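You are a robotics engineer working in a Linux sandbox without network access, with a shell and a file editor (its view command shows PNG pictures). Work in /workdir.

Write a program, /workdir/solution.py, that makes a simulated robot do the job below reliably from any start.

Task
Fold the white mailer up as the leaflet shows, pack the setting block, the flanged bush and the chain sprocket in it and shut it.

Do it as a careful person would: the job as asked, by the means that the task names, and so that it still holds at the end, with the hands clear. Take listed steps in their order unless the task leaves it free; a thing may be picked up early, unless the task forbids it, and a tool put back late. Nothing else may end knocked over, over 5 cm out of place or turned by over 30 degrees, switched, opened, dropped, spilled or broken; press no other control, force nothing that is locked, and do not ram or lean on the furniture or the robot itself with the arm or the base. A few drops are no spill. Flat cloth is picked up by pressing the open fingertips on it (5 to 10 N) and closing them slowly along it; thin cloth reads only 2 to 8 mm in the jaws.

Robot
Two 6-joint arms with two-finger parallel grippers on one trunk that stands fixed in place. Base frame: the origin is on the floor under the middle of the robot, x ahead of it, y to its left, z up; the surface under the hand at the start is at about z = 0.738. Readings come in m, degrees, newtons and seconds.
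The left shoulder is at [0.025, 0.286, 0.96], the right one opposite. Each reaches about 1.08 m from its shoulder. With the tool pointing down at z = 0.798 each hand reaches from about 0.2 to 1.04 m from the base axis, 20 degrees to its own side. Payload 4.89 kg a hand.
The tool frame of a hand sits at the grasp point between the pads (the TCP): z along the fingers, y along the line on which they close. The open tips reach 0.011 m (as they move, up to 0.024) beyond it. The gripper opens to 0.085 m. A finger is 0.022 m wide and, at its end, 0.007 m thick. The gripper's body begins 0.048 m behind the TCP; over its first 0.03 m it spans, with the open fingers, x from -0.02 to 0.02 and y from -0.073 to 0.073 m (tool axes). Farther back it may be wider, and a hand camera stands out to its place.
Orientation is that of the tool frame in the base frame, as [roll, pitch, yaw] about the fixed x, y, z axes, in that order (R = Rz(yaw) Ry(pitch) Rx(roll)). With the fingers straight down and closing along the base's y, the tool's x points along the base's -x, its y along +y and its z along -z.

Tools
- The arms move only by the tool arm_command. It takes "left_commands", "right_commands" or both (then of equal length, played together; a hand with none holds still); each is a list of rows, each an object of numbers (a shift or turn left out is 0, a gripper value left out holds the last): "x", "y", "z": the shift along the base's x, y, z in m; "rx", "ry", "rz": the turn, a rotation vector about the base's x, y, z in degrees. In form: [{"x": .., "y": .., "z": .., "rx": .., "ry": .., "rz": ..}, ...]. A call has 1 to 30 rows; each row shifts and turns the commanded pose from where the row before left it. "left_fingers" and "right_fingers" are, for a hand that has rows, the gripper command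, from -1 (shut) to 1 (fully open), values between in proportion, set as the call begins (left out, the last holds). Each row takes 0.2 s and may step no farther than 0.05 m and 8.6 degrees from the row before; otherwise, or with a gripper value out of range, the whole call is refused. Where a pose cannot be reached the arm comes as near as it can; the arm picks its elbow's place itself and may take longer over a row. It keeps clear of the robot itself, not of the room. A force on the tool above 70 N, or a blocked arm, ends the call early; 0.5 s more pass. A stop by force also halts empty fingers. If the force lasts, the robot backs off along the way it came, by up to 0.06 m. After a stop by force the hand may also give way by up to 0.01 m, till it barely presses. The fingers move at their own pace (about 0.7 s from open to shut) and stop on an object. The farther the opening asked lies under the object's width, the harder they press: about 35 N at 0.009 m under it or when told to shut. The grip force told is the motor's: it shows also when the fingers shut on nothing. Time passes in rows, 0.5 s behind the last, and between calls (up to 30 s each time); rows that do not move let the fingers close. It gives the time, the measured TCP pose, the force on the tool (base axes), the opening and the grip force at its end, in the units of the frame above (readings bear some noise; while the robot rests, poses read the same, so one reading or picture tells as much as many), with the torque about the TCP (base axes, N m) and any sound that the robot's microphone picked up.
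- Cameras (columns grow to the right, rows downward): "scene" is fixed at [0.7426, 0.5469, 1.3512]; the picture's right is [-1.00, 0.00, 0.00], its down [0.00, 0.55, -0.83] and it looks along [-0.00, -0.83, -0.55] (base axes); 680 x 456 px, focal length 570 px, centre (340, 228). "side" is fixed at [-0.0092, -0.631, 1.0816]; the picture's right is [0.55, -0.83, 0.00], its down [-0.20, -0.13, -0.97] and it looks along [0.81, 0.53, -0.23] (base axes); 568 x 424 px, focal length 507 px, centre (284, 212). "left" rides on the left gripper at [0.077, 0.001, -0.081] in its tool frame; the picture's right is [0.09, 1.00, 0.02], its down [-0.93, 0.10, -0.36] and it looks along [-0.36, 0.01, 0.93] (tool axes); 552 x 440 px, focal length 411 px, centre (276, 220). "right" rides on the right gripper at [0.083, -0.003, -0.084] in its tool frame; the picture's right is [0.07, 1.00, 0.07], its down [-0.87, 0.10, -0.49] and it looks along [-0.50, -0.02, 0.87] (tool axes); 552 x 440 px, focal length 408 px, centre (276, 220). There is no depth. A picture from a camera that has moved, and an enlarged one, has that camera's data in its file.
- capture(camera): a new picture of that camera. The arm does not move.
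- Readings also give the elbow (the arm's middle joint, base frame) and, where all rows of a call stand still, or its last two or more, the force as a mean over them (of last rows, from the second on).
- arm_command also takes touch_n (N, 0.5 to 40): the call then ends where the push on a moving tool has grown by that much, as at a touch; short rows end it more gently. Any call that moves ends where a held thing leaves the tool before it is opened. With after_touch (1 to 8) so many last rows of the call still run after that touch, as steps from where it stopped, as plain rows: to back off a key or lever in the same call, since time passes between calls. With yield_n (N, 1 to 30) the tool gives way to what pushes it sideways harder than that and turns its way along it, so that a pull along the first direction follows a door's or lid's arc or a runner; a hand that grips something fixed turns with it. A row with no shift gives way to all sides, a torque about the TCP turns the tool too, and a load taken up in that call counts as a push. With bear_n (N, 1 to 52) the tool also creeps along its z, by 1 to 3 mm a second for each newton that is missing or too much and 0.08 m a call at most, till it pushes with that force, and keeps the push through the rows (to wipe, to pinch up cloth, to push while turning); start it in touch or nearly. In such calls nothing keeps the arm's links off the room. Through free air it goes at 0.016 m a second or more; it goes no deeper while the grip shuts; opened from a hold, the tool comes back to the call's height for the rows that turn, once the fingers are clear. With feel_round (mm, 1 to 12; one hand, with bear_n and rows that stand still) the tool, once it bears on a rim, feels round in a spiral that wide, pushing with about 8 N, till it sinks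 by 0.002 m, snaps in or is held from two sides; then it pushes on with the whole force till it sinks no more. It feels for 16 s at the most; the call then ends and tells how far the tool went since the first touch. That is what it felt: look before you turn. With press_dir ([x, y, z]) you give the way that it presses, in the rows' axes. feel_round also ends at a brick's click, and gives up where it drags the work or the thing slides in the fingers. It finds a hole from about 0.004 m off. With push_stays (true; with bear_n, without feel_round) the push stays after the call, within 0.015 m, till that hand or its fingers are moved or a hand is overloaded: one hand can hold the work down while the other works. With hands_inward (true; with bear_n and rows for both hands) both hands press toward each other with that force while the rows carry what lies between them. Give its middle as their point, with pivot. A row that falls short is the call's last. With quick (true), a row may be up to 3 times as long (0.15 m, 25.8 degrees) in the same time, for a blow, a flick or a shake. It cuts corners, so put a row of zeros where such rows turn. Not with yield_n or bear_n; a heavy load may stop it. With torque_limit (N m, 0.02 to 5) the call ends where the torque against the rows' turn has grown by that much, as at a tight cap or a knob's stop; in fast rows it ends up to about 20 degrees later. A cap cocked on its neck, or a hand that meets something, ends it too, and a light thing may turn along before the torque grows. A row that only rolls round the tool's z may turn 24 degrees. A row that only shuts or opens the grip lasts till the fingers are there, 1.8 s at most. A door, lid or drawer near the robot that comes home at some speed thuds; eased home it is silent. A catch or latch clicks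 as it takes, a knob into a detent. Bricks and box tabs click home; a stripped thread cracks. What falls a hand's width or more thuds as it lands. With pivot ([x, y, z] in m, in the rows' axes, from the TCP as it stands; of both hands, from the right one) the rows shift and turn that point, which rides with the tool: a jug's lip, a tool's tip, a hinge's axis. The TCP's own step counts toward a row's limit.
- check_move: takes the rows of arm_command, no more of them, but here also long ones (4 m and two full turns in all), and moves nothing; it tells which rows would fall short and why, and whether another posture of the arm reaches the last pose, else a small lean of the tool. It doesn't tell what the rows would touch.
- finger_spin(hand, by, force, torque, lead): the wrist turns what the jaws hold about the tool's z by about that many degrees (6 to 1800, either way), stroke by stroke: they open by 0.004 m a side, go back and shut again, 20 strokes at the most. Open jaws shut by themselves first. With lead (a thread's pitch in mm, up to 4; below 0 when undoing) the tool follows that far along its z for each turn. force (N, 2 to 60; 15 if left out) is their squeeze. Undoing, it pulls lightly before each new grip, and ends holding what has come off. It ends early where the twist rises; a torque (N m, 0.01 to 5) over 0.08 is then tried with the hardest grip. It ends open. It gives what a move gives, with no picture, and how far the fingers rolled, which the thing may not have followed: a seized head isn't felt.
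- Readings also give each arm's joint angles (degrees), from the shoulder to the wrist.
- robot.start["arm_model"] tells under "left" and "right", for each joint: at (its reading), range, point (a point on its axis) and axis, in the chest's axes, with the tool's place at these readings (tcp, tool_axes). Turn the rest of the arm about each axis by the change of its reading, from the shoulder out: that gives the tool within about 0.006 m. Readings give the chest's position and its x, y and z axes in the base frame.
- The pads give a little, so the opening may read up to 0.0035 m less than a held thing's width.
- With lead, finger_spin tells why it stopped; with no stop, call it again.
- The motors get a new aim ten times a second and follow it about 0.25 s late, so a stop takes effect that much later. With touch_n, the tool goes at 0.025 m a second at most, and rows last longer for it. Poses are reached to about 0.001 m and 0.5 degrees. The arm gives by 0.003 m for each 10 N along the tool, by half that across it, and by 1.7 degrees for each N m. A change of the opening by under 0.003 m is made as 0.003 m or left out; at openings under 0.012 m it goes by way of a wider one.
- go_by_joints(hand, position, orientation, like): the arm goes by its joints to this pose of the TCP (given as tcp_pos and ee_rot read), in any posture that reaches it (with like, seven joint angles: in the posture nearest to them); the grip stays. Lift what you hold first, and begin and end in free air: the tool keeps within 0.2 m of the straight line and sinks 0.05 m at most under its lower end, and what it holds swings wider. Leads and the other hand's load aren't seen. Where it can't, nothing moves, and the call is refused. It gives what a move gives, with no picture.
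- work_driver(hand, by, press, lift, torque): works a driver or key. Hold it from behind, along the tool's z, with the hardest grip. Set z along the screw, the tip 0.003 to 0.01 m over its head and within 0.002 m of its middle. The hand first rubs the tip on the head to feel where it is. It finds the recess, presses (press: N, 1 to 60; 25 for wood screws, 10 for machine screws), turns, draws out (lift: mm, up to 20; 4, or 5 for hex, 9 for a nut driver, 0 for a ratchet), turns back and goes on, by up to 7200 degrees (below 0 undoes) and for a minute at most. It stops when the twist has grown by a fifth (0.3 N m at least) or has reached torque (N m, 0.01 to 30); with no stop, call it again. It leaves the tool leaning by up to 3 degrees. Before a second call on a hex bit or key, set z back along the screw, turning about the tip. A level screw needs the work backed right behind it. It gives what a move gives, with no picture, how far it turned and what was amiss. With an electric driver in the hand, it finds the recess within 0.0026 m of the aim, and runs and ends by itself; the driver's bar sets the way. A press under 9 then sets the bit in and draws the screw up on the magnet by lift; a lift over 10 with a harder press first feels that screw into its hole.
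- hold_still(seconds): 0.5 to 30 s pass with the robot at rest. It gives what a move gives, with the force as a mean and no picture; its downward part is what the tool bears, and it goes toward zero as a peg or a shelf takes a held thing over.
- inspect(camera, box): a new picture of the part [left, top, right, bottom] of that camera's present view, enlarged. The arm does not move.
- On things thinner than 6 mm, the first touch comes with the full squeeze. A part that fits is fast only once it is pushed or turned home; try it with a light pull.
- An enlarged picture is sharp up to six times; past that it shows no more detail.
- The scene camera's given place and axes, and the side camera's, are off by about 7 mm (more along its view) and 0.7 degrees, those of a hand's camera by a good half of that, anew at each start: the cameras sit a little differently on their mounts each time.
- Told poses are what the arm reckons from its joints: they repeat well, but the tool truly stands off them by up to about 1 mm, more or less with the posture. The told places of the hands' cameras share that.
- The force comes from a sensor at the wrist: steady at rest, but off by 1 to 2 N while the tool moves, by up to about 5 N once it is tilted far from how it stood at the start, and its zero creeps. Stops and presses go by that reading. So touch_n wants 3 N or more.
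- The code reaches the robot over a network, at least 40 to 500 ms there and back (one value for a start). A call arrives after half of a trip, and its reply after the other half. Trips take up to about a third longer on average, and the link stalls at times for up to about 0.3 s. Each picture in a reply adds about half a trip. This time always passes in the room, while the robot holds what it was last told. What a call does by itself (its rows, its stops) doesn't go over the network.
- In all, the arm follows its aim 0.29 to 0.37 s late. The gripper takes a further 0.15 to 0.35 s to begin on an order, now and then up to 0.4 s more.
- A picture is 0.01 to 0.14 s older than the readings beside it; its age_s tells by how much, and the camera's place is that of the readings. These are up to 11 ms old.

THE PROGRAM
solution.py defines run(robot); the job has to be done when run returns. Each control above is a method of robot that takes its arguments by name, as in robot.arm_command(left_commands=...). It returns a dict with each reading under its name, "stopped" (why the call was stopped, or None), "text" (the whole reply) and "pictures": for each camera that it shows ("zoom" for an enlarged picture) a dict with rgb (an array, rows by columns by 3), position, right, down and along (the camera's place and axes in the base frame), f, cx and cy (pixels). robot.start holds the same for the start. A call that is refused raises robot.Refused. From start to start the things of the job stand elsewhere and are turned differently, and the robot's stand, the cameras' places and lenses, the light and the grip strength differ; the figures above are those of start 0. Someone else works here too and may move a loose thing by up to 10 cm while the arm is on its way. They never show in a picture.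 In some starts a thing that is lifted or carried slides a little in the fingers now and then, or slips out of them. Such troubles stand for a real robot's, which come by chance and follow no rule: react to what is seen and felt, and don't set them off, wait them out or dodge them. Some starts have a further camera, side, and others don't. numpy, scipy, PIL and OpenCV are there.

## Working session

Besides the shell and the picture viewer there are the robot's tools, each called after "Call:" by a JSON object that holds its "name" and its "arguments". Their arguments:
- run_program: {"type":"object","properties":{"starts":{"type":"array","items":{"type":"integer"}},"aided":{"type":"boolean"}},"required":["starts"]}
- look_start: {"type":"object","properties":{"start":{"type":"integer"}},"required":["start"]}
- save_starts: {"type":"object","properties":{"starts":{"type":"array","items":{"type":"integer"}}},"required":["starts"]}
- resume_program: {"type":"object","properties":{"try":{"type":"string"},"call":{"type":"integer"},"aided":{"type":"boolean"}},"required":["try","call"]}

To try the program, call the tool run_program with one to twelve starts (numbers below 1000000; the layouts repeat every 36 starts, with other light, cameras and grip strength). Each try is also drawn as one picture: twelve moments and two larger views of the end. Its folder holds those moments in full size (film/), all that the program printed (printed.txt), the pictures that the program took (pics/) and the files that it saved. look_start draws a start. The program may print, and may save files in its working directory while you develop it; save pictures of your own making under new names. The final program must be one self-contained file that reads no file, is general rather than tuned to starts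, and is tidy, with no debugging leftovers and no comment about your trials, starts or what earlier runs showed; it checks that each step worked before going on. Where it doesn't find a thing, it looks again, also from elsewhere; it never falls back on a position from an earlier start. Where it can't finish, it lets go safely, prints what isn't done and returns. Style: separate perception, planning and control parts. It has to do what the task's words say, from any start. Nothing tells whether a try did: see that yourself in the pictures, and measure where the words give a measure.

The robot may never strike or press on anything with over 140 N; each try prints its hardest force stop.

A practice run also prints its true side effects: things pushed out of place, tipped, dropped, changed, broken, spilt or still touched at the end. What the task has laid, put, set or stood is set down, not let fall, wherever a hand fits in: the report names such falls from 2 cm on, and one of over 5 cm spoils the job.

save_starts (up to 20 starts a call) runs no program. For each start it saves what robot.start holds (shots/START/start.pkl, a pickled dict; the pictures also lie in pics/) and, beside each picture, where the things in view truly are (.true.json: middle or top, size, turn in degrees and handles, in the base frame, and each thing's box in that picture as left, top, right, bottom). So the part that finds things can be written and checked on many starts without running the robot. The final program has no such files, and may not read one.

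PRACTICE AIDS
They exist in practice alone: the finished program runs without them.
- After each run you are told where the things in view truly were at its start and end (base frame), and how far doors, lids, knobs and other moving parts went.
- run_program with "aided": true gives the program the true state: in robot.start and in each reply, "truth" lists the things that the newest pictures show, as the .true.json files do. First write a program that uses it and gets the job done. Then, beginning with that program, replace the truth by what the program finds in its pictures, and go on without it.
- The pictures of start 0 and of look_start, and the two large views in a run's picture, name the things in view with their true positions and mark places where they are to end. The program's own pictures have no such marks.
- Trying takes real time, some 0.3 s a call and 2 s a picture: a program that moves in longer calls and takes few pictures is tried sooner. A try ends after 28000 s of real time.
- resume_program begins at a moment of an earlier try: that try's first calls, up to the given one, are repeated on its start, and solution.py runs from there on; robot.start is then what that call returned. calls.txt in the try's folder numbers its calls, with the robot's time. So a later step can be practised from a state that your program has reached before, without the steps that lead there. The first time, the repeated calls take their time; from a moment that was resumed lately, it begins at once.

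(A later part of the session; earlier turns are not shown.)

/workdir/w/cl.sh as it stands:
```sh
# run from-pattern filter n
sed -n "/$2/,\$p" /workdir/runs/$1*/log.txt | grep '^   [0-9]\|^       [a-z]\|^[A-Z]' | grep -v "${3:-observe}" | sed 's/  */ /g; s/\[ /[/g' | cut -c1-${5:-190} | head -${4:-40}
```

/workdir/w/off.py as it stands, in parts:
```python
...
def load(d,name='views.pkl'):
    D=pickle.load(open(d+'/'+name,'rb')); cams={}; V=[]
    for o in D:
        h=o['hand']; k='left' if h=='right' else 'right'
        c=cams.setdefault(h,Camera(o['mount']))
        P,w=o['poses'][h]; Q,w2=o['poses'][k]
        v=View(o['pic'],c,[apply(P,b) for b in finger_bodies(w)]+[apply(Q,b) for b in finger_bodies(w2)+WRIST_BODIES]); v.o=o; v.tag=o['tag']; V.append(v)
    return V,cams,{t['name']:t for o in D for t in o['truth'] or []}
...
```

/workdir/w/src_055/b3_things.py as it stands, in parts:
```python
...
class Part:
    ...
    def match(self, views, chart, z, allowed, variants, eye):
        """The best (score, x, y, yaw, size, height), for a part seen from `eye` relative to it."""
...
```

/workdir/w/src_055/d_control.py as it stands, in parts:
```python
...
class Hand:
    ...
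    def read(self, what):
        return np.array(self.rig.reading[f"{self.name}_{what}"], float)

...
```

```bash
cd /workdir; for s in 37 39; do sh w/cl.sh 056_start$s 'STEP roll_sides' 'observe\|lift_side\|withdraw' 60 170; done
```

```text
STEP roll_sides call 227
 228 562.7 hold_ears l [-77.3 7.4 85.1] e[-0.3 -0.2 0.2] F[2.1 0.5 1. ] w36.0
 229 565.2 hold_ears l [-79.9 7.8 22.2] e[0.1 0.2 0.4] F[2.5 0.2 0.5] w36.0
 230 566.2 hold_ears l [-80.8 6.8 22.2] e[-0.8 -0.8 0.4] F[1.9 0.6 1.4] w36.0
 231 567.9 hold_ears l [-80.8 6.9 22.2] e[-0.8 -0.7 0.4] F[1.8 1.1 1.5] w2.8
SEE #46 call 235 agr 0.82 [650.8 -0.6 733. ] -99.5 err [-1.4 -0.5 -1.5] 0.5 front=82/82 back=76/76
 236 576.0 square_walls l [-78.5 8. 22.2] e[-0.8 -0.6 3.1] F[1.7 0.1 7.6] w2.8
 237 577.3 square_walls l [-78.5 7.9 22. ] e[-0.8 -0.7 5.6] F[1.4 -1.4 11. ] w2.8
 238 578.5 square_walls l [-77.9 8. 21.7] e[-0.3 -0.6 7.9] F[0.7 -2.5 16.6] w2.8
 239 579.7 square_walls l [-77.9 7.6 21.1] e[-0.2 -1. 9.8] F[0.6 -3.6 19.1] w2.8
 240 580.9 square_walls l [-77.8 6.7 19.3] e[-0.1 -1.9 10.2] F[0.1 -5.2 19.6] w3.2
 241 582.1 square_walls l [-77.8 6.8 17.5] e[-0.1 -1.8 9.8] F[1.7 -6.7 20.1] w2.8
 242 583.4 square_walls l [-77.8 6.7 17. ] e[-0.1 -1.9 9.9] F[1.8 -6.8 19.3] w2.8
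 243 584.6 square_walls l [-78. 6.9 16.9] e[-0.3 -1.7 10.1] F[1.6 -6.4 19. ] w2.8
 244 585.6 square_walls l [-77.8 7.9 17.3] e[-0.2 -0.7 1.3] F[2.5 0.6 3.6] w2.8
SEE #48 call 248 agr 0.77 [652.5 -1. 733. ] -99.4 err [-1.3 0.2 -1.8] 0.6 front=87/87 back=82/82
 252 604.9 roll_side r [132.7 -7.6 70.4] e[0. -0.1 -0.7] F[0.7 -0.4 2.8] w50.4
 front=86.6 lfear=89.6 lbear=89.9 rfear=94.9 router=68.0 rtop=6.5 rinner=5.7 [0.653, -0.003, 0.737] -99.0
 254 610.2 roll_side r [83. -7.7 22.8] e[-1.4 -0.4 0.5] F[-2.9 0.3 2.9] w50.8
 front=86.5 lfear=90.0 lbear=90.0 rfear=95.2 rbear=93.7 router=90.1 rtop=86.1 rinner=59.2 [0.652, -0.002, 0.736] -100.0
 256 612.3 roll_side r [79.4 -6.3 18.6] e[-0.6 -0.4 -0.4] F[-2.2 -1. 1.9] w30.0
 front=86.5 lfear=89.4 lbear=89.5 rfear=90.2 rbear=89.1 router=88.4 rtop=86.5 rinner=72.0 [0.653, -0.003, 0.736] -99.0
 258 615.0 roll_side r [80.6 -7. 18.6] e[0.6 -1. -0.4] F[0.1 1.1 2. ] w9.2
 front=86.5 lfear=90.7 lbear=90.9 rfear=89.8 rbear=89.8 router=90.4 rtop=68.3 rinner=111.7 [0.653, -0.002, 0.736] -99.0
 260 617.2 roll_side r [80.5 -6.8 20.4] e[0.5 -0.8 -1.6] F[-0.4 0.5 -1.2] w9.2
 front=86.5 lfear=90.7 lbear=91.0 rfear=89.5 rbear=89.5 router=90.0 rtop=68.1 rinner=111.9 [0.653, -0.002, 0.737] -99.0
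 262 619.1 roll_side r [80.2 -5.8 21.4] e[0.2 0.2 -0.6] F[-1.7 0.3 1. ] w60.1
 front=86.5 lfear=90.1 lbear=90.2 rfear=89.4 rbear=88.4 router=85.1 rtop=60.6 rinner=77.7 [0.653, -0.003, 0.736] -99.0
 264 620.7 roll_side r [80. -6.3 69.4] e[0. -0.3 -0.6] F[-1.2 -0.2 -0.7] w60.1
 lfear=90.1 lbear=90.1 rfear=89.4 rbear=86.1 router=51.4 rtop=48.3 rinner=63.6 [0.653, -0.002, 0.736] -99.0
 266 622.8 roll_side r [80. -6.3 69.3] e[0. -0.3 -0.7] F[-1.1 -0.3 -0.5] w0.0
 lfear=90.1 lbear=90.1 rfear=89.4 rbear=86.1 router=51.4 rtop=48.3 rinner=63.6 [0.653, -0.002, 0.736] -99.0
 268 624.3 roll_side r [78.4 -6.3 58.9] e[0.4 -0.3 -0.1] F[-1.1 0.1 0.9] w0.0
 lfear=90.1 lbear=90.1 rfear=89.4 rbear=86.1 router=50.5 rtop=50.4 rinner=66.8 [0.652, -0.002, 0.736] -100.0
 270 627.1 roll_side bear_n r [76.3 -6.3 55.2] e[-1.7 -0.3 -3.8] F[-2.7 -1.7 15.7] w0.0
 lfear=90.0 lbear=90.0 rfear=89.4 rbear=90.7 router=52.1 rtop=49.5 rinner=71.1 [0.652, -0.002, 0.736] -99.0
 272 628.4 roll_side r [77.8 -6.4 73.1] e[1.4 -0.1 -7. ] F[-1.2 0. -0.2] w0.0
 lfear=90.0 lbear=90.0 rfear=89.4 rbear=90.6 router=51.4 rtop=48.3 rinner=63.6 [0.652, -0.002, 0.736] -100.0
Traceback (most recent call last):
BENCH [636.1 0. 733. ] -9.4
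STEP roll_sides call 225
 226 545.6 hold_ears l [-77.3 7.7 84.7] e[-0.3 0. -0.2] F[0.1 2.2 2.4] w36.0
 227 548.0 hold_ears l [-80.3 7.1 22.9] e[-0.3 -0.5 1.1] F[0.7 1.9 2.1] w36.0
 228 549.0 hold_ears l [-80. 7.9 21.6] e[-0. 0.3 -0.2] F[0.4 1.7 2. ] w36.0
 229 550.5 hold_ears l [-80. 7.8 21.7] e[0. 0.2 -0.1] F[0.4 1.8 1.7] w3.2
SEE #44 call 233 agr 0.77 [632.4 -1. 742.2] -97.7 err [-1.6 0.3 -0.3] -0.7 front=82/82 back=77/78
 234 557.7 square_walls l [-78.3 7.8 21.6] e[0.1 0.3 2.8] F[-0.2 0.7 8.2] w2.8
 235 558.8 square_walls l [-78.1 7.3 20.2] e[0.3 -0.3 4.4] F[0.2 -1.8 12.5] w3.2
 236 560.0 square_walls l [-78.2 7. 17.8] e[0.3 -0.5 4.4] F[0.8 -2.1 12.5] w2.8
 237 561.1 square_walls l [-77.6 7. 16.9] e[0.9 -0.5 4.7] F[-0.4 -2.9 13.2] w3.2
 238 562.2 square_walls l [-78.2 7.7 15.2] e[0.3 0.1 3.8] F[0. -1.8 11.4] w2.8
 239 563.1 square_walls l [-78.1 7.7 15.2] e[0.4 0.2 1. ] F[0.1 0.9 5.8] w2.8
SEE #46 call 243 agr 0.77 [633.5 -1.5 742.2] -97.6 err [-1.3 -0.7 -0.3] 0.4 front=87/87 back=86/86
 247 581.5 roll_side r [132.7 -7. 71.1] e[0.1 0.5 0. ] F[2.1 0.6 -2.5] w50.0
 front=87.2 lfear=89.3 lbear=89.6 rfear=94.4 router=67.6 rtop=6.6 rinner=5.7 [0.635, -0.004, 0.746] -97.0
 249 586.6 roll_side r [82.4 -7.1 23.3] e[-2. 0.3 1. ] F[-1.3 0.4 1.9] w50.8
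 lfear=90.4 lbear=90.5 rfear=94.6 rbear=94.4 router=90.5 rtop=97.8 rinner=46.5 [0.634, -0.003, 0.744] -97.0
 251 588.5 roll_side r [78.8 -5.4 19.3] e[-1.2 0.6 0.3] F[-1. 1.1 2. ] w30.0
 front=87.4 lfear=89.6 lbear=89.7 rfear=92.0 rbear=92.0 router=89.8 rtop=98.2 rinner=59.1 [0.634, -0.004, 0.744] -97.0
 253 590.8 roll_side r [80.3 -5.5 19.9] e[0.3 0.5 0.9] F[2.6 1.5 0.7] w9.2
 front=87.4 lfear=90.2 lbear=90.4 rfear=89.6 rbear=89.6 router=90.1 rtop=70.1 rinner=110.0 [0.635, -0.002, 0.744] -97.0
 255 592.7 roll_side r [80.2 -5.3 21.3] e[0.2 0.7 -0.7] F[3. -0.3 -2. ] w9.2
 front=87.4 lfear=90.7 lbear=90.9 rfear=89.5 rbear=89.5 router=90.0 rtop=70.0 rinner=110.0 [0.635, -0.002, 0.745] -97.0
 257 594.4 roll_side r [79.5 -5.2 22.1] e[-0.5 0.8 0.1] F[0.1 0.6 -0.5] w60.4
 lfear=90.4 lbear=90.6 rfear=89.5 rbear=89.5 router=89.7 rtop=69.9 rinner=108.4 [0.634, -0.003, 0.744] -97.0
 259 595.6 roll_side r [79.4 -5.4 70. ] e[-0.6 0.6 0. ] F[-0.2 0.1 -0.8] w60.4
 lfear=90.3 lbear=90.4 rfear=89.5 rbear=89.5 router=89.7 rtop=69.9 rinner=108.3 [0.634, -0.003, 0.744] -97.0
 261 597.5 roll_side r [79.4 -5.4 70. ] e[-0.6 0.6 0. ] F[-0.2 0.3 -0.8] w0.0
 lfear=90.2 lbear=90.3 rfear=89.5 rbear=89.5 router=89.7 rtop=69.9 rinner=108.1 [0.634, -0.003, 0.744] -97.0
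 263 598.8 roll_side r [78. -6.1 58.8] e[-0. -0.1 -0.2] F[0.2 0. -0.3] w0.0
 lfear=90.2 lbear=90.3 rfear=89.5 rbear=89.5 router=89.7 rtop=70.0 rinner=107.8 [0.634, -0.003, 0.744] -97.0
 265 601.3 roll_side bear_n r [77.8 -5.9 56.2] e[-0.2 0.1 -2.8] F[2.6 -2.1 13.4] w0.0
 lfear=90.1 lbear=90.2 rfear=89.5 rbear=89.5 router=89.7 rtop=70.9 rinner=106.7 [0.634, -0.003, 0.744] -97.0
 267 602.4 roll_side r [78.2 -6.1 75.1] e[0.3 -0.3 -6.1] F[0.2 -0.2 -0.5] w0.0
 lfear=90.1 lbear=90.2 rfear=89.4 rbear=89.4 router=89.6 rtop=70.3 rinner=107.1 [0.634, -0.003, 0.744] -97.0
Traceback (most recent call last):
BENCH [619.1 0. 742.2] -7.2
```

```bash
cd /workdir && grep -h 'CAL\|FIXED\|NOT SEEN' runs/056_start*/log.txt | awk '{print $1,$2,$NF}' | tr '\n' ';'; for s in 38 42; do echo; sed -n '/STEP roll_sides/,$p' runs/056_start$s/log.txt | grep -v 'observe\|lift_side\|withdraw\|^  File\|^    [a-z]' | tail -26 | sed 's/  */ /g; s/\[ /[/g; s/l[a-z]*=[0-9.]* //g' | cut -c1-150 | head -16; done
```

```text
CAL True 1.001;CAL True 1.0003;CAL True 1.002;CAL True 1.0052;CAL True 1.0054;CAL True 1.0063;CAL True 1.0022;CAL True 1.0024;CAL True 1.0029;CAL True 1.0034;CAL True 1.0033;NOT SEEN SEEN;FIXED place place;CAL True 1.0053;CAL True 1.0004;CAL True 1.0006;NOT SEEN SEEN;FIXED place place;CAL True 1.0024;CAL True 1.0029;CAL True 1.0034;CAL True 1.0061;FIXED flap flap;
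 307 718.5 roll_side r [83.5 -7.4 23.3] e[-0.9 0. 1. ] F[-3. 0.9 2.4] w50.4
 rfear=89.8 rbear=89.8 router=90.4 rtop=99.3 rinner=45.5 [0.635, 0.001, 0.749] -81.0
 309 720.7 roll_side r [79. -6.4 19.8] e[-1.1 -0.4 0.8] F[-2.6 -1.3 2.4] w30.7
 rfear=89.4 rbear=89.4 router=89.2 rtop=98.6 rinner=59.5 [0.635, 0.001, 0.749] -80.0
 311 723.6 roll_side r [80.9 -6.2 21.5] e[0.9 -0.2 2.5] F[0.8 -0.5 4.4] w9.1
 rfear=89.5 rbear=89.5 router=90.0 rtop=69.3 rinner=110.8 [0.636, 0.0, 0.749] -80.0
 313 725.8 roll_side r [80.3 -6.5 22.3] e[0.3 -0.6 0.3] F[1.5 0. -0.1] w9.1
 rfear=89.5 rbear=89.5 router=90.0 rtop=69.0 rinner=111.1 [0.636, 0.001, 0.75] -80.0
 315 728.2 roll_side r [79.8 -6.3 22.6] e[-0.2 -0.3 0.6] F[-0.6 0.4 0.9] w60.7
 rfear=89.3 rbear=89.2 router=84.1 rtop=64.9 rinner=72.0 [0.636, 0.001, 0.749] -80.0
 317 729.9 roll_side r [79.9 -5.7 70.8] e[-0.1 0.3 0.8] F[-0. 0.5 0.6] w60.7
 rfear=89.1 rbear=89.0 router=51.6 rtop=55.7 rinner=63.2 [0.636, 0.001, 0.749] -80.0
 319 732.3 roll_side r [79.9 -6. 70.8] e[-0.1 0. 0.8] F[-0.3 0.2 0.2] w0.0
 rfear=89.1 rbear=89.0 router=51.6 rtop=55.7 rinner=63.2 [0.635, 0.001, 0.75] -80.0
 321 734.0 roll_side r [77.6 -6.4 58.9] e[-0.4 -0.4 -0.1] F[-0. -0.1 0.7] w0.0
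 rfear=89.1 rbear=89.0 router=51.6 rtop=55.7 rinner=63.2 [0.635, 0.001, 0.75] -80.0

 320 683.1 roll_side r [84.6 -6.9 23.1] e[0.2 0.5 0.8] F[-4. -1.1 1.5] w50.6
 rfear=89.8 rbear=89.8 router=90.4 rtop=99.3 rinner=46.5 [0.615, -0.001, 0.737] -85.0
 322 685.0 roll_side r [80.2 -5.9 19. ] e[0.2 0.1 0. ] F[-4. -1.8 0.9] w30.7
 rfear=89.3 rbear=89.3 router=88.7 rtop=98.4 rinner=60.4 [0.615, -0.001, 0.737] -85.0
 324 687.3 roll_side r [81.9 -5.3 20.9] e[1.9 0.7 2. ] F[1.5 -0.5 5.6] w9.3
 rfear=89.6 rbear=89.6 router=90.1 rtop=69.5 rinner=110.6 [0.615, -0.002, 0.737] -85.0
 326 689.1 roll_side r [81.6 -5.8 21.8] e[1.6 0.2 -0.2] F[1.2 -1.6 -1.6] w9.3
 rfear=89.5 rbear=89.5 router=90.0 rtop=69.3 rinner=110.8 [0.615, -0.001, 0.737] -85.0
 328 691.0 roll_side r [80.3 -5.6 21.7] e[0.3 0.4 -0.3] F[-1.1 0.2 -0.3] w60.5
 rfear=88.8 rbear=88.8 router=84.2 rtop=65.2 rinner=72.0 [0.615, -0.001, 0.737] -85.0
 330 692.3 roll_side r [80.5 -5.4 69.7] e[0.5 0.6 -0.3] F[-0.9 -0.2 -0.2] w60.5
 rfear=88.3 rbear=88.3 router=51.4 rtop=54.9 rinner=62.1 [0.615, -0.001, 0.737] -85.0
 332 694.2 roll_side r [80.8 -5.3 70.3] e[0.8 0.7 0.3] F[-1.1 -0.4 -0.7] w0.0
 rfear=88.3 rbear=88.3 router=51.3 rtop=54.9 rinner=62.1 [0.615, -0.001, 0.737] -85.0
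 334 695.5 roll_side r [77.7 -5.8 58.6] e[-0.3 0.2 -0.4] F[-1.2 0.1 0.1] w0.0
 rfear=88.3 rbear=88.3 router=51.3 rtop=54.9 rinner=62.1 [0.615, -0.001, 0.737] -85.0
```

```bash
cd /workdir && for s in 41 43; do echo; sed -n '/STEP roll_sides/,/STEP pack/p' runs/056_start$s/log.txt | grep -A1 'roll_side [lr].* w\(30\|9\.\|50\)\|roll_side bear\|^SEE' | grep -v '^--\|square_w\|lift_side' | sed 's/  */ /g; s/\[ /[/g; s/[lr][fb]ear=[0-9.]* //g; s/\[0\.[67].*$//' | cut -c1-150 | paste -s -d' \n' | head -16; done
```

```text
SEE #57 call 297 agr 0.86 [638.7 -2.7 731.5] -103.4 err [-1.3 0.5 -0. ] -0.4 front=82/82 back=77/77 SEE #59 call 308 agr 0.83 [640.2 -3.1 731.5] -103.4 err [-1.1 0.5 -0. ] -0.4 front=86/86 back=85/84
SEE #61 call 321 agr 0.83 [640.9 -3.5 731.5] -103.4 err [-0.8 0.8 -0. ] -0.4 front=88/88 back=86/86  325 775.2 roll_side r [133.1 -7.8 70.9] e[0.5 -0.3 -0.2] F[0. 0.4 0.3] w50.4
 front=87.9 router=67.0 rtop=6.5 rinner=5.7   329 783.1 roll_side r [79.1 -6.6 20. ] e[-0.9 -0.6 1. ] F[-2.6 -0.3 2.7] w30.7
 front=87.9 router=90.1 rtop=98.3 rinner=58.7   331 786.0 roll_side r [80.4 -6.4 21.1] e[0.4 -0.4 2.1] F[1.1 1.1 5.2] w9.2
 router=90.1 rtop=70.4 rinner=109.7   333 788.3 roll_side r [80.1 -6.6 21.7] e[0.1 -0.6 -0.3] F[0.5 0.8 -0.7] w9.2
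 router=90.0 rtop=70.3 rinner=109.8   343 799.6 roll_side bear_n r [76.8 -6.1 53.1] e[-1.2 -0.1 -6. ] F[0. -2.3 15. ] w0.0 !! heard: click
 router=90.1 rtop=94.5 rinner=84.7  SEE #63 call 357 agr 0.78 [641.4 -4.5 731.5] -103.0 err [0.4 0.8 -0. ] -0.0 front=88/88 back=88/88
 363 838.0 roll_side l [-82.9 -6.8 22.8] e[1.6 0.6 0.5] F[1.7 -1. 1.6] w50.4  louter=90.4 ltop=99.3 linner=45.1 router=89.5 rtop=94.4 rinner=86.2 
 367 843.1 roll_side l [-80.9 -5.6 20.7] e[-0.9 0.4 1.7] F[-3.5 0.4 5. ] w9.6  louter=89.9 ltop=70.7 linner=109.4 router=89.5 rtop=94.4 rinner=86.2 
 369 845.5 roll_side l [-80.2 -5.8 21.6] e[-0.2 0.2 -0.4] F[-2.9 0.1 -1. ] w9.2  louter=89.9 ltop=70.5 linner=109.6 router=89.8 rtop=94.4 rinner=86.2 
 379 856.5 roll_side bear_n l [-77.3 -5.9 53.4] e  louter=89.6 ltop=94.9 linner=84.3 router=89.6 rtop=94.5 rinner=86.1 

SEE #47 call 242 agr 0.90 [620.9 0.5 745.5] -85.9 err  SEE #49 call 251 agr 0.88 [622.9 1.2 745.5] -85.8 err [0.8 -0.6 0. ] 0.2 front=87/87 back=85/85
 255 609.0 roll_side l [-133.2 -7.7 71.1] e[-0.6 -0.2 0.1] F[-0.8 -0.2 -1.2] w50.5  front=87.6 louter=66.3 ltop=6.7 linner=5.9 
 259 616.4 roll_side l [-80. -6.1 19.2] e[0. -0.1 0.2] F[1.9 -0.8 0.4] w30.5  front=87.7 louter=88.7 ltop=97.0 linner=61.3 
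 263 621.1 roll_side l [-80.7 -6.2 21.8] e[-0.7 -0.2 -0.2] F[-1.1 -1.4 -1.8] w9.5  front=87.7 louter=89.9 ltop=70.7 linner=109.4 
 273 631.1 roll_side bear_n l [-77.6 -5.8 52.8] e[0.5 0.2 -6.2] F[-0.1 -2.4 16.9] w0.0 !! heard: click  louter=89.5 ltop=95.0 linner=84.2 
SEE #53 call 291 agr 0.74 [622. 1.3 745.5] -85.5 err [-0.4 -0.1 0. ] 0.5 front=87/90 back=91/89  295 671.5 roll_side r [133.3 -7. 71.2] e
 front=90.3 louter=90.4 ltop=94.8 linner=85.8 router=65.9 rtop=6.9 rinner=6.0   303 683.8 roll_side r [81.3 -6.1 21.8] e[1.3 -0.1 -0.2] F[0.3 0.3 -0.8] w9.2
 louter=89.5 ltop=95.3 linner=85.3 router=89.9 rtop=71.1 rinner=109.0   313 694.0 roll_side bear_n r [77.5 -5.8 52.6] e[-0.6 0.2 -6.4] F
 louter=89.5 ltop=95.3 linner=85.3 router=89.8 rtop=95.4 rinner=83.8 
```

```bash
cd /workdir && python - <<'EOF'
import json,glob
for f in sorted(glob.glob('shots/0/pics/*scene*.true.json')):
    T=json.load(open(f)); T=T if isinstance(T,list) else T.get('things',T)
    for t in T:
        if 'right' in t['name'] and ('wall' in t['name']) or t['name']=='white mailer': print(t)
EOF
ls w | head -80
```

```text
{'name': 'white mailer', 'centre': [0.794, -0.172, 0.74], 'size': [0.166, 0.103, 0.003], 'yaw': -126.0, 'tilt': 0, 'foot_top_z': [0.738, 0.741], 'box': [248, 256, 361, 335]}
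{'name': 'white mailer right inner wall', 'centre': [0.699, -0.304, 0.74], 'handles': [[0.689, -0.317, 0.74]], 'moves': 'turns', 'axis': [-0.81, 0.59, 0.0], 'pivot': [0.713, -0.284, 0.74], 'now': 0.0, 'shut_open': [90.0, 0.0], 'box': [333, 231, 389, 261]}
{'name': 'white mailer right wall top', 'centre': [0.715, -0.282, 0.74], 'moves': 'turns', 'axis': [-0.81, 0.59, 0.0], 'pivot': [0.717, -0.279, 0.74], 'now': -0.0, 'shut_open': [90.0, 0.0], 'box': [330, 242, 377, 263]}
{'name': 'white mailer right outer wall', 'centre': [0.731, -0.259, 0.74], 'moves': 'turns', 'axis': [-0.81, 0.59, 0.0], 'pivot': [0.745, -0.239, 0.74], 'now': -0.0, 'shut_open': [90.0, 0.0], 'box': [313, 243, 377, 278]}
a.png
b.png
build.sh
cl.sh
grip.py
k.py
last.sh
leaf.png
lg.sh
m0.png
m1.png
m2.py
mk.sh
mock.py
mont.py
off.py
ortho.png
ortho.py
ov.py
sheet.py
src_055
t1.py
t2.py
t3.py
t4.py
t5.py
t6.py
t7.py
t8.py
tv.py
util.py
vs.py
x.py
y.py
```

```bash
cd /workdir && cat > w/rl.py <<'EOF'
import sys,re,glob,numpy as np
# compact roll trace: per call outer/top/inner, tab x,z
for run in sys.argv[1:]:
  for f in sorted(glob.glob(f'/workdir/runs/{run}*/log.txt')):
    L=open(f).read().split('\n'); print(f.split('/')[-2]); last=None; o=[]
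    for a,b in zip(L,L[1:]):
        m=re.match(r'\s+(\d+) \S+ (roll_side|roll_over|seat_tab|pinch_side|exp)( bear_n| touch_n)? ([lr]) \[(.*?)\].*F\[(.*?)\] w(\S+)(.*)',a)
        if not m: continue
        s=m[4]; A=[re.search(s+k+r'=(\S+)',b) for k in('outer','top','inner')]
        if s!=last and o: print('  ',last,' | '.join(o)); o=[]
        last=s; F=[float(v) for v in m[6].split()]; P=[float(v) for v in m[5].split()]
        if P[0]*P[0]>1e4: continue
        t=f"{m[1]} x{abs(P[0]):.1f} z{P[2]:.1f} w{float(m[7]):.1f} F{F[2]:.0f}"+(' CLICK' if 'click' in m[8] else '')
        if all(A):
            A=[float(x[1]) for x in A]; c=np.radians(np.cumsum(A)); l=np.array([50,6,50.3])
            t+=f" {A[0]}/{A[1]}/{A[2]} ({83+l@np.cos(c):.1f},{1.5+l@np.sin(c):.2f})"
        o.append(t)
    print('  ',last,' | '.join(o))
EOF
python w/rl.py 056_start41 056_start43 056_start38 055_start30
```

```text
056_start41
   r 327 x83.6 z23.3 w51.2 F3 90.5/98.4/46.8 (48.3,9.02) | 329 x79.1 z20.0 w30.7 F3 90.1/98.3/58.7 (57.4,4.29) | 331 x80.4 z21.1 w9.2 F5 90.1/70.4/109.7 (77.4,3.20) | 333 x80.1 z21.7 w9.2 F-1 90.0/70.3/109.8 (77.4,3.22) | 335 x79.9 z21.8 w60.0 F-0 89.6/75.6/103.3 (76.2,2.75) | 337 x80.1 z70.1 w60.0 F-1 89.6/76.4/102.5 (76.2,2.67) | 339 x80.1 z70.1 w0.0 F-1 89.5/77.1/101.9 (76.3,2.61) | 341 x77.7 z58.7 w0.0 F0 89.5/77.4/101.5 (76.2,2.58) | 343 x76.8 z53.1 w0.0 F15 CLICK 90.1/94.5/84.7 (76.3,0.72) | 345 x78.4 z70.9 w0.0 F-1 89.4/94.5/84.7 (76.3,0.80)
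   l 363 x82.9 z22.8 w50.4 F2 90.4/99.3/45.1 (47.7,9.39) | 365 x78.8 z19.7 w31.2 F3 89.6/98.8/58.6 (57.8,4.32) | 367 x80.9 z20.7 w9.6 F5 89.9/70.7/109.4 (77.4,3.19) | 369 x80.2 z21.6 w9.2 F-1 89.9/70.5/109.6 (77.4,3.21) | 371 x79.1 z22.0 w60.0 F-0 89.6/76.0/102.9 (76.2,2.71) | 373 x79.3 z70.1 w60.0 F-0 89.6/76.8/102.1 (76.2,2.63) | 375 x79.4 z70.2 w0.0 F-0 89.5/77.5/101.5 (76.3,2.57) | 377 x78.3 z58.5 w0.0 F0 89.5/77.8/101.2 (76.3,2.53) | 379 x77.3 z53.4 w0.0 F16 CLICK 89.6/94.9/84.3 (76.3,0.74) | 381 x77.6 z71.1 w0.0 F-0 89.4/94.9/84.3 (76.3,0.76)
056_start43
   l 257 x83.8 z23.1 w51.2 F2 89.5/96.0/49.9 (48.9,9.52) | 259 x80.0 z19.2 w30.5 F0 88.7/97.0/61.3 (58.5,4.59) | 261 x79.9 z20.4 w16.8 F3 89.0/78.7/89.4 (66.8,3.74) | 263 x80.7 z21.8 w9.5 F-2 89.9/70.7/109.4 (77.4,3.19) | 265 x80.7 z22.0 w60.0 F-0 89.6/76.3/102.7 (76.3,2.68) | 267 x80.4 z69.8 w60.0 F-1 89.5/77.0/102.0 (76.3,2.62) | 269 x80.3 z69.8 w0.0 F-1 89.5/78.0/101.0 (76.3,2.51) | 271 x78.2 z59.2 w0.0 F-0 89.5/78.2/100.8 (76.3,2.49) | 273 x77.6 z52.8 w0.0 F17 CLICK 89.5/95.0/84.2 (76.3,0.74) | 275 x77.6 z70.6 w0.0 F-1 89.4/94.9/84.2 (76.2,0.76)
   r 297 x84.1 z23.3 w51.2 F2 90.5/99.4/46.6 (48.9,8.52) | 299 x80.4 z20.0 w31.2 F2 89.0/98.5/59.9 (58.6,4.27) | 301 x79.0 z20.9 w18.0 F4 88.6/85.2/79.6 (63.9,3.93) | 303 x81.3 z21.8 w9.2 F-1 89.9/71.1/109.0 (77.4,3.15) | 305 x81.1 z22.2 w60.5 F-2 89.5/78.0/100.9 (76.2,2.52) | 307 x81.1 z69.8 w60.5 F-2 89.5/78.8/100.2 (76.2,2.43) | 309 x81.1 z69.8 w0.0 F-1 89.5/79.5/99.5 (76.2,2.36) | 311 x78.1 z58.6 w0.0 F-0 89.5/79.9/99.1 (76.2,2.32) | 313 x77.5 z52.6 w0.0 F15 CLICK 89.8/95.4/83.8 (76.3,0.66) | 315 x77.6 z70.0 w0.0 F-2 89.5/95.4/83.8 (76.3,0.70)
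056_start38
   l 271 x84.0 z23.3 w50.4 F2 89.4/94.7/52.3 (49.7,9.17) | 273 x79.9 z19.5 w30.5 F1 88.7/95.8/63.3 (59.1,4.45) | 275 x79.7 z21.3 w9.1 F4 90.0/70.3/109.8 (77.4,3.22) | 277 x80.0 z22.0 w9.1 F-2 89.9/70.2/109.9 (77.4,3.24) | 279 x80.0 z22.4 w60.7 F-1 89.6/73.7/105.1 (76.2,2.94) | 281 x80.2 z70.8 w60.7 F-1 89.6/74.5/104.3 (76.2,2.86) | 283 x80.3 z70.5 w0.0 F-1 89.6/75.3/103.6 (76.2,2.78) | 285 x78.1 z59.3 w0.0 F-1 89.6/75.6/103.3 (76.2,2.75) | 287 x77.2 z52.9 w0.0 F13 CLICK 89.6/94.5/84.6 (76.2,0.78) | 289 x77.9 z70.2 w0.0 F-1 89.4/94.5/84.6 (76.2,0.81)
   r 307 x83.5 z23.3 w50.4 F2 90.4/99.3/45.5 (48.0,9.18) | 309 x79.0 z19.8 w30.7 F2 89.2/98.6/59.5 (58.3,4.28) | 311 x80.9 z21.5 w9.1 F4 90.0/69.3/110.8 (77.5,3.32) | 313 x80.3 z22.3 w9.1 F-0 90.0/69.0/111.1 (77.5,3.35) | 315 x79.8 z22.6 w60.7 F1 84.1/64.9/72.0 (45.0,21.33) | 317 x79.9 z70.8 w60.7 F1 51.6/55.7/63.2 (62.7,54.72) | 319 x79.9 z70.8 w0.0 F0 51.6/55.7/63.2 (62.7,54.72) | 321 x77.6 z58.9 w0.0 F1 51.6/55.7/63.2 (62.7,54.72) | 323 x77.2 z52.8 w0.0 F15 51.6/54.6/67.8 (62.4,51.70) | 325 x77.8 z71.2 w0.0 F0 51.5/54.4/63.2 (63.1,55.91)
055_start30
   l 299 x83.3 z23.8 w50.4 F3 89.2/96.5/49.0 (48.7,9.85) | 301 x79.9 z19.0 w30.8 F2 88.7/97.3/61.9 (59.2,4.26) | 303 x80.4 z20.9 w9.5 F6 90.0/70.3/109.8 (77.4,3.22) | 305 x80.9 z22.8 w9.5 F-3 89.7/77.2/103.1 (77.4,2.56) | 307 x79.7 z23.3 w60.5 F0 89.5/78.0/101.0 (76.3,2.51) | 309 x79.8 z71.9 w60.8 F-0 89.5/78.3/100.7 (76.3,2.48) | 311 x79.7 z71.8 w0.0 F-0 89.5/78.5/100.4 (76.2,2.47) | 313 x78.2 z59.0 w0.0 F0 89.5/78.7/100.3 (76.2,2.44) | 315 x77.5 z53.3 w0.0 F15 CLICK 89.7/94.6/84.6 (76.3,0.76) | 317 x78.2 z70.3 w0.0 F0 89.4/94.6/84.6 (76.3,0.79)
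   r 335 x83.5 z22.7 w50.8 F2 90.5/99.4/44.1 (47.1,9.77) | 337 x79.1 z18.4 w30.4 F1 89.2/98.5/59.7 (58.4,4.25) | 339 x81.7 z20.6 w9.5 F5 90.3/70.6/109.5 (77.4,3.16) | 341 x81.8 z21.3 w9.2 F-0 90.0/70.6/109.6 (77.5,3.19) | 343 x79.2 z21.9 w60.5 F1 89.6/75.4/103.5 (76.2,2.77) | 345 x79.9 z70.0 w60.5 F1 89.6/76.2/102.7 (76.2,2.69) | 347 x79.6 z69.4 w0.0 F1 89.6/76.9/102.1 (76.3,2.61) | 349 x77.7 z59.5 w0.0 F1 89.6/77.2/101.7 (76.2,2.59) | 351 x76.2 z53.8 w0.0 F13 CLICK 89.4/86.2/93.0 (76.3,1.67) | 353 x78.3 z72.1 w0.0 F1 89.4/88.1/91.1 (76.3,1.47)
```

```bash
cd /workdir && for s in 41 43; do echo; sed -n '/STEP fold_lid/,$p' runs/056_start$s/log.txt | grep -A1 ' tuck \| press_lid \|^SEE\|^FIX\|^NOT' | grep -v '^--\| rest \| observe ' | sed 's/  */ /g; s/\[ /[/g; s/[lr]\([fb]ear\|top\|inner\|outer\)=[0-9.]* //g; s/ e\[[^]]*\]//' | cut -c1-150 | head -42; done; grep -B3 -A3 'NOT SEEN' runs/056*/log.txt | grep -v observe | cut -c1-200
```

```text
SEE #81 call 471 agr 0.74 [704.1 -18.9 731.5] -103.1 err [-0.3 0.5 -0. ] -0.1 lid=-0/0 flap=-2/-0 lwing=1/0 rwing=1/-0
SEE #83 call 485 agr 0.72 [703.6 -18.1 731.5] -103.9 err [-0.3 0.5 -0. ] 0.1 lid=-1/0 flap=47/47 lwing=4/1 rwing=3/-0
SEE #85 call 500 agr 0.71 [704.1 -18.1 731.5] -103.9 err [-0.4 0.1 -0. ] 0.1 lid=1/-0 flap=44/47 lwing=92/92 rwing=1/-0
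SEE #87 call 515 agr 0.74 [705.5 -18.6 731.5] -103.6 err [-0.5 0.3 -0. ] 0.4 lid=0/-0 flap=41/45 lwing=93/92 rwing=90/91
STEP shut call 515
 516 1178.5 tuck r [112.8 122.7 101.6] F[-0.5 -0.3 1. ] w0.0
 front=89.5 back=89.7 flap=44.9 lwing=91.6 rwing=90.8 [0.705, -0.019, 0.733] -104.0
 518 1180.9 tuck r [11.7 79.5 31.5] F[-0. -0.4 0.8] w0.0
 back=89.7 flap=44.9 lwing=91.6 rwing=90.8 [0.705, -0.019, 0.733] -104.0
 520 1182.5 tuck r [11.6 64.1 31.8] F[-0.7 0.2 0.7] w0.0
 back=89.7 flap=44.9 lwing=91.6 rwing=90.8 [0.705, -0.019, 0.733] -104.0
 522 1185.1 tuck l [-0.1 50.1 223.2] F[-0.1 0.3 -0.2] w0.0
 back=89.7 flap=44.9 lwing=91.6 rwing=90.8 [0.705, -0.019, 0.733] -104.0
 524 1186.8 tuck l [0.2 50.3 193.7] F[-0.7 0.3 0.1] w0.0
 back=89.7 flap=44.9 lwing=91.6 rwing=90.8 [0.705, -0.019, 0.733] -104.0
 526 1193.6 tuck l [0.5 -56.6 48.1] F[-2.4 -8.8 5.6] w0.0
 front=91.6 back=90.5 lid=76.5 flap=85.2 rwing=90.8 [0.708, -0.02, 0.733] -104.0
 528 1195.9 tuck l [-0.2 -69.6 47.3] F[-1.2 -0.4 0.3] w0.0
 front=90.8 back=91.6 lid=75.7 flap=59.1 rwing=90.8 [0.708, -0.02, 0.733] -104.0
 530 1197.9 tuck l [-0.4 -85. 106.3] F[-1.2 0.3 -0.5] w0.0
 front=90.7 back=91.6 lid=42.8 flap=50.2 rwing=90.8 [0.708, -0.02, 0.733] -104.0
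 532 1200.5 tuck r [111.9 123.5 102. ] F[-0.7 -0.7 0.2] w0.0
 front=90.6 lid=42.8 flap=50.2 lwing=91.6 rwing=90.8 [0.708, -0.02, 0.733] -104.0
SEE #89 call 538 agr 0.77 [709.5 -20.7 731.5] -103.8 err [0.1 1.6 -0. ] 0.2 lid=46/43 flap=51/50 lwing=93/92 rwing=90/91
 539 1216.8 tuck r [112. 122.9 101.6] F[-0. -0.7 1.3] w0.0
 front=90.6 back=91.1 lid=42.8 flap=50.2 lwing=91.6 rwing=90.8 [0.708, -0.02, 0.733] -104.0
 541 1219.2 tuck r [12. 78.5 32.2] F[-0.3 -0.1 1. ] w0.0
 back=91.1 lid=42.8 lwing=91.6 rwing=90.8 [0.708, -0.02, 0.733] -104.0
 543 1220.8 tuck r [12. 64.2 32.4] F[-0.5 0.1 0.5] w0.0
 front=90.6 back=91.1 lid=42.8 lwing=91.6 rwing=90.8 [0.708, -0.02, 0.733] -104.0
 545 1223.5 tuck l [0.1 -60.4 224.3] F[-1. -0.6 -0.3] w0.0
 back=91.1 lid=42.8 flap=50.2 lwing=91.6 rwing=90.8 [0.708, -0.02, 0.733] -104.0
 547 1225.5 tuck l [-0.4 -59.4 152.4] F[-1. 0.1 -0.2] w0.0
 back=91.1 lid=42.8 flap=50.2 lwing=91.6 rwing=90.8 [0.708, -0.02, 0.733] -104.0
 549 1232.3 tuck l [-0.4 -56. 47.9] F[-2.5 -9.6 6.2] w0.0
 front=91.6 back=90.1 lid=80.6 flap=77.8 rwing=90.8 [0.713, -0.022, 0.733] -104.0
 551 1234.7 tuck l [-0.5 -69.2 46.4] F[-1.7 -0.3 0.4] w0.0
 front=90.7 back=91.6 lid=77.4 flap=55.8 rwing=90.8 [0.713, -0.022, 0.733] -104.0
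 553 1236.6 tuck l [-0.3 -84.9 104.8] F[-0.8 0.3 -0.8] w0.0
 front=90.6 back=91.6 lid=46.8 flap=50.1 rwing=90.8 [0.712, -0.022, 0.733] -104.0
 555 1239.1 tuck r [112.5 123.2 101.5] F[-0.8 -0.5 1. ] w0.0
 front=90.6 lid=46.8 flap=50.1 lwing=91.6 rwing=90.8 [0.712, -0.022, 0.733] -104.0

SEE #70 call 404 agr 0.68 [684.8 8.8 745.5] -86.6 err [0.4 0.6 0. ] -0.6 lid=-0/0 flap=-2/0 lwing=-0/-0 rwing=-1/0
SEE #72 call 418 agr 0.68 [684.2 8.2 745.5] -86.1 err [0.6 0. 0. ] -0.1 lid=-2/0 flap=50/46 lwing=2/-0 rwing=3/0
SEE #74 call 433 agr 0.67 [686.9 8.6 745.5] -86.2 err [0.5 0.2 0. ] -0.2 lid=-1/1 flap=50/47 lwing=91/93 rwing=3/0
SEE #76 call 448 agr 0.77 [690.6 8.8 745.5] -86.1 err [0.3 0.2 0. ] -0.1 lid=1/2 flap=50/47 lwing=92/93 rwing=91/90
STEP shut call 448
 449 1000.8 tuck l [-112.4 123.1 101.5] F[0.2 -0.1 0.3] w0.0
 front=90.2 back=90.0 flap=46.6 lwing=92.8 rwing=90.5 [0.69, 0.009, 0.747] -86.0
 451 1002.9 tuck l [-12. 79. 31.7] F[-0.2 0. -0.2] w0.0
 back=90.0 flap=46.6 lwing=92.8 rwing=90.5 [0.69, 0.009, 0.747] -86.0
 453 1004.2 tuck l [-12.7 63.7 31.6] F[0.9 -0.3 -0.9] w0.0
 front=90.2 back=90.0 lwing=92.8 rwing=90.5 [0.69, 0.009, 0.747] -86.0
 455 1007.0 tuck r [0.4 41.2 223.4] F[-0.3 -0.7 -0.3] w0.0
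 back=90.0 flap=46.6 lwing=92.8 rwing=90.5 [0.69, 0.009, 0.747] -86.0
 457 1008.5 tuck r [-0.4 41. 194.5] F[-0.7 -0.4 0.7] w0.0
 back=90.0 flap=46.6 lwing=92.8 rwing=90.5 [0.69, 0.009, 0.747] -86.0
 459 1015.0 tuck r [-0.3 -54.8 45.9] F[-0.9 -2. 0.1] w0.0
 front=90.4 back=90.6 lid=64.7 flap=102.1 lwing=92.8 [0.692, 0.009, 0.747] -86.0
 461 1017.1 tuck r [-0.3 -70.6 46.1] F[-0.6 1.2 -2.3] w0.0
 front=90.4 back=91.0 lid=33.7 flap=56.2 lwing=92.8 [0.692, 0.009, 0.747] -86.0
 463 1018.8 tuck r [-0.4 -85.1 105.5] F[-0.4 0.8 -1.6] w0.0
 front=90.4 back=91.0 lid=33.7 flap=56.2 lwing=92.8 [0.692, 0.009, 0.747] -86.0
 465 1021.0 tuck l [-113. 123.2 101.7] F[0.5 -0.9 -0.9] w0.0
 front=90.4 lid=33.7 flap=56.2 lwing=92.8 rwing=90.5 [0.692, 0.009, 0.747] -86.0
SEE #78 call 471 agr 0.68 [692.7 9.1 745.5] -86.5 err [0.2 0.2 0. ] -0.5 lid=36/34 flap=56/56 lwing=93/93 rwing=93/90
 472 1037.4 tuck l [-112.5 122.6 101.2] F[0.1 -0.8 -0.5] w0.0
 front=90.4 back=91.0 lid=33.7 flap=56.2 lwing=92.8 rwing=90.5 [0.692, 0.009, 0.747] -86.0
 474 1039.4 tuck l [-11.5 79. 32.3] F[0.2 -0.1 -0.1] w0.0
 back=91.0 lid=33.7 lwing=92.8 rwing=90.5 [0.692, 0.009, 0.747] -86.0
 476 1040.7 tuck l [-11.7 64.1 32.2] F[0.3 0.1 -0.6] w0.0
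 front=90.4 back=91.0 lid=33.7 lwing=92.8 rwing=90.5 [0.692, 0.009, 0.747] -86.0
 478 1043.2 tuck r [0.7 -43.3 223.3] F[-0.4 -0.6 -0.1] w0.0
 back=91.0 lid=33.7 flap=56.2 lwing=92.8 rwing=90.5 [0.692, 0.009, 0.747] -86.0
 480 1044.9 tuck r [-0.5 -42.9 168.3] F[-0.2 -0.7 0. ] w0.0
 back=91.0 lid=33.7 flap=56.2 lwing=92.8 rwing=90.5 [0.692, 0.009, 0.747] -86.0
 482 1051.3 tuck r [-0.9 -53.6 46. ] F[-0.5 -2.1 -1.1] w0.0
 front=90.3 back=90.1 lid=69.3 flap=101.9 lwing=92.8 [0.694, 0.009, 0.747] -86.0
 484 1053.4 tuck r [-0.3 -69.4 46.3] F[-0.4 0.3 -2.2] w0.0
 front=89.7 back=90.1 lid=69.2 flap=101.3 lwing=92.8 [0.694, 0.009, 0.747] -86.0
 486 1055.1 tuck r [-0.2 -84.9 106. ] F[-0.5 0.2 -2.1] w0.0
 front=89.6 back=90.2 lid=69.0 flap=101.3 lwing=92.8 [0.694, 0.009, 0.747] -86.0
 488 1057.4 tuck l [-112.3 123.3 101.4] F[0.7 -0.8 -0.1] w0.0
 front=89.6 lid=69.0 flap=101.2 lwing=92.8 rwing=90.5 [0.694, 0.009, 0.747] -86.0
runs/056_start41/log.txt-   115 239.6 rest l [449.8 346.9 335.3] e[-0.6 -0.3 -0.1] F[ 0.3 -0.3 -0.7] w0.0
runs/056_start41/log.txt:NOT SEEN
runs/056_start41/log.txt-SEE #27 call 119 agr 0.99 [796.5 -69.  731.5] 81.4 err [-50.3 -10.2  -0. ] -41.6
runs/056_start41/log.txt-FIXED place
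runs/056_start41/log.txt-   120 253.0 rest r [-204.7  457.6  336.6] e[0.3 0.2 0.1] F[-0.1 -0.4 -0.1] w0.0
--
runs/056_start42/log.txt-   93 176.9 rest r [ 450.5 -147.9  332. ] e[ 0.3 -0.4 -0.6] F[-0.2  0.1  0.3] w0.0
runs/056_start42/log.txt:NOT SEEN
runs/056_start42/log.txt-SEE #23 call 97 agr 1.00 [700.1   8.5 735.2] -94.2 err [-23.4  -0.2  -0.3] -42.2
runs/056_start42/log.txt-FIXED place
runs/056_start42/log.txt-   98 189.2 rest l [-460.6  132.6  332.3] e[ 0.3 -0.3 -0.5] F[0.2 0.2 0.4] w0.0
```

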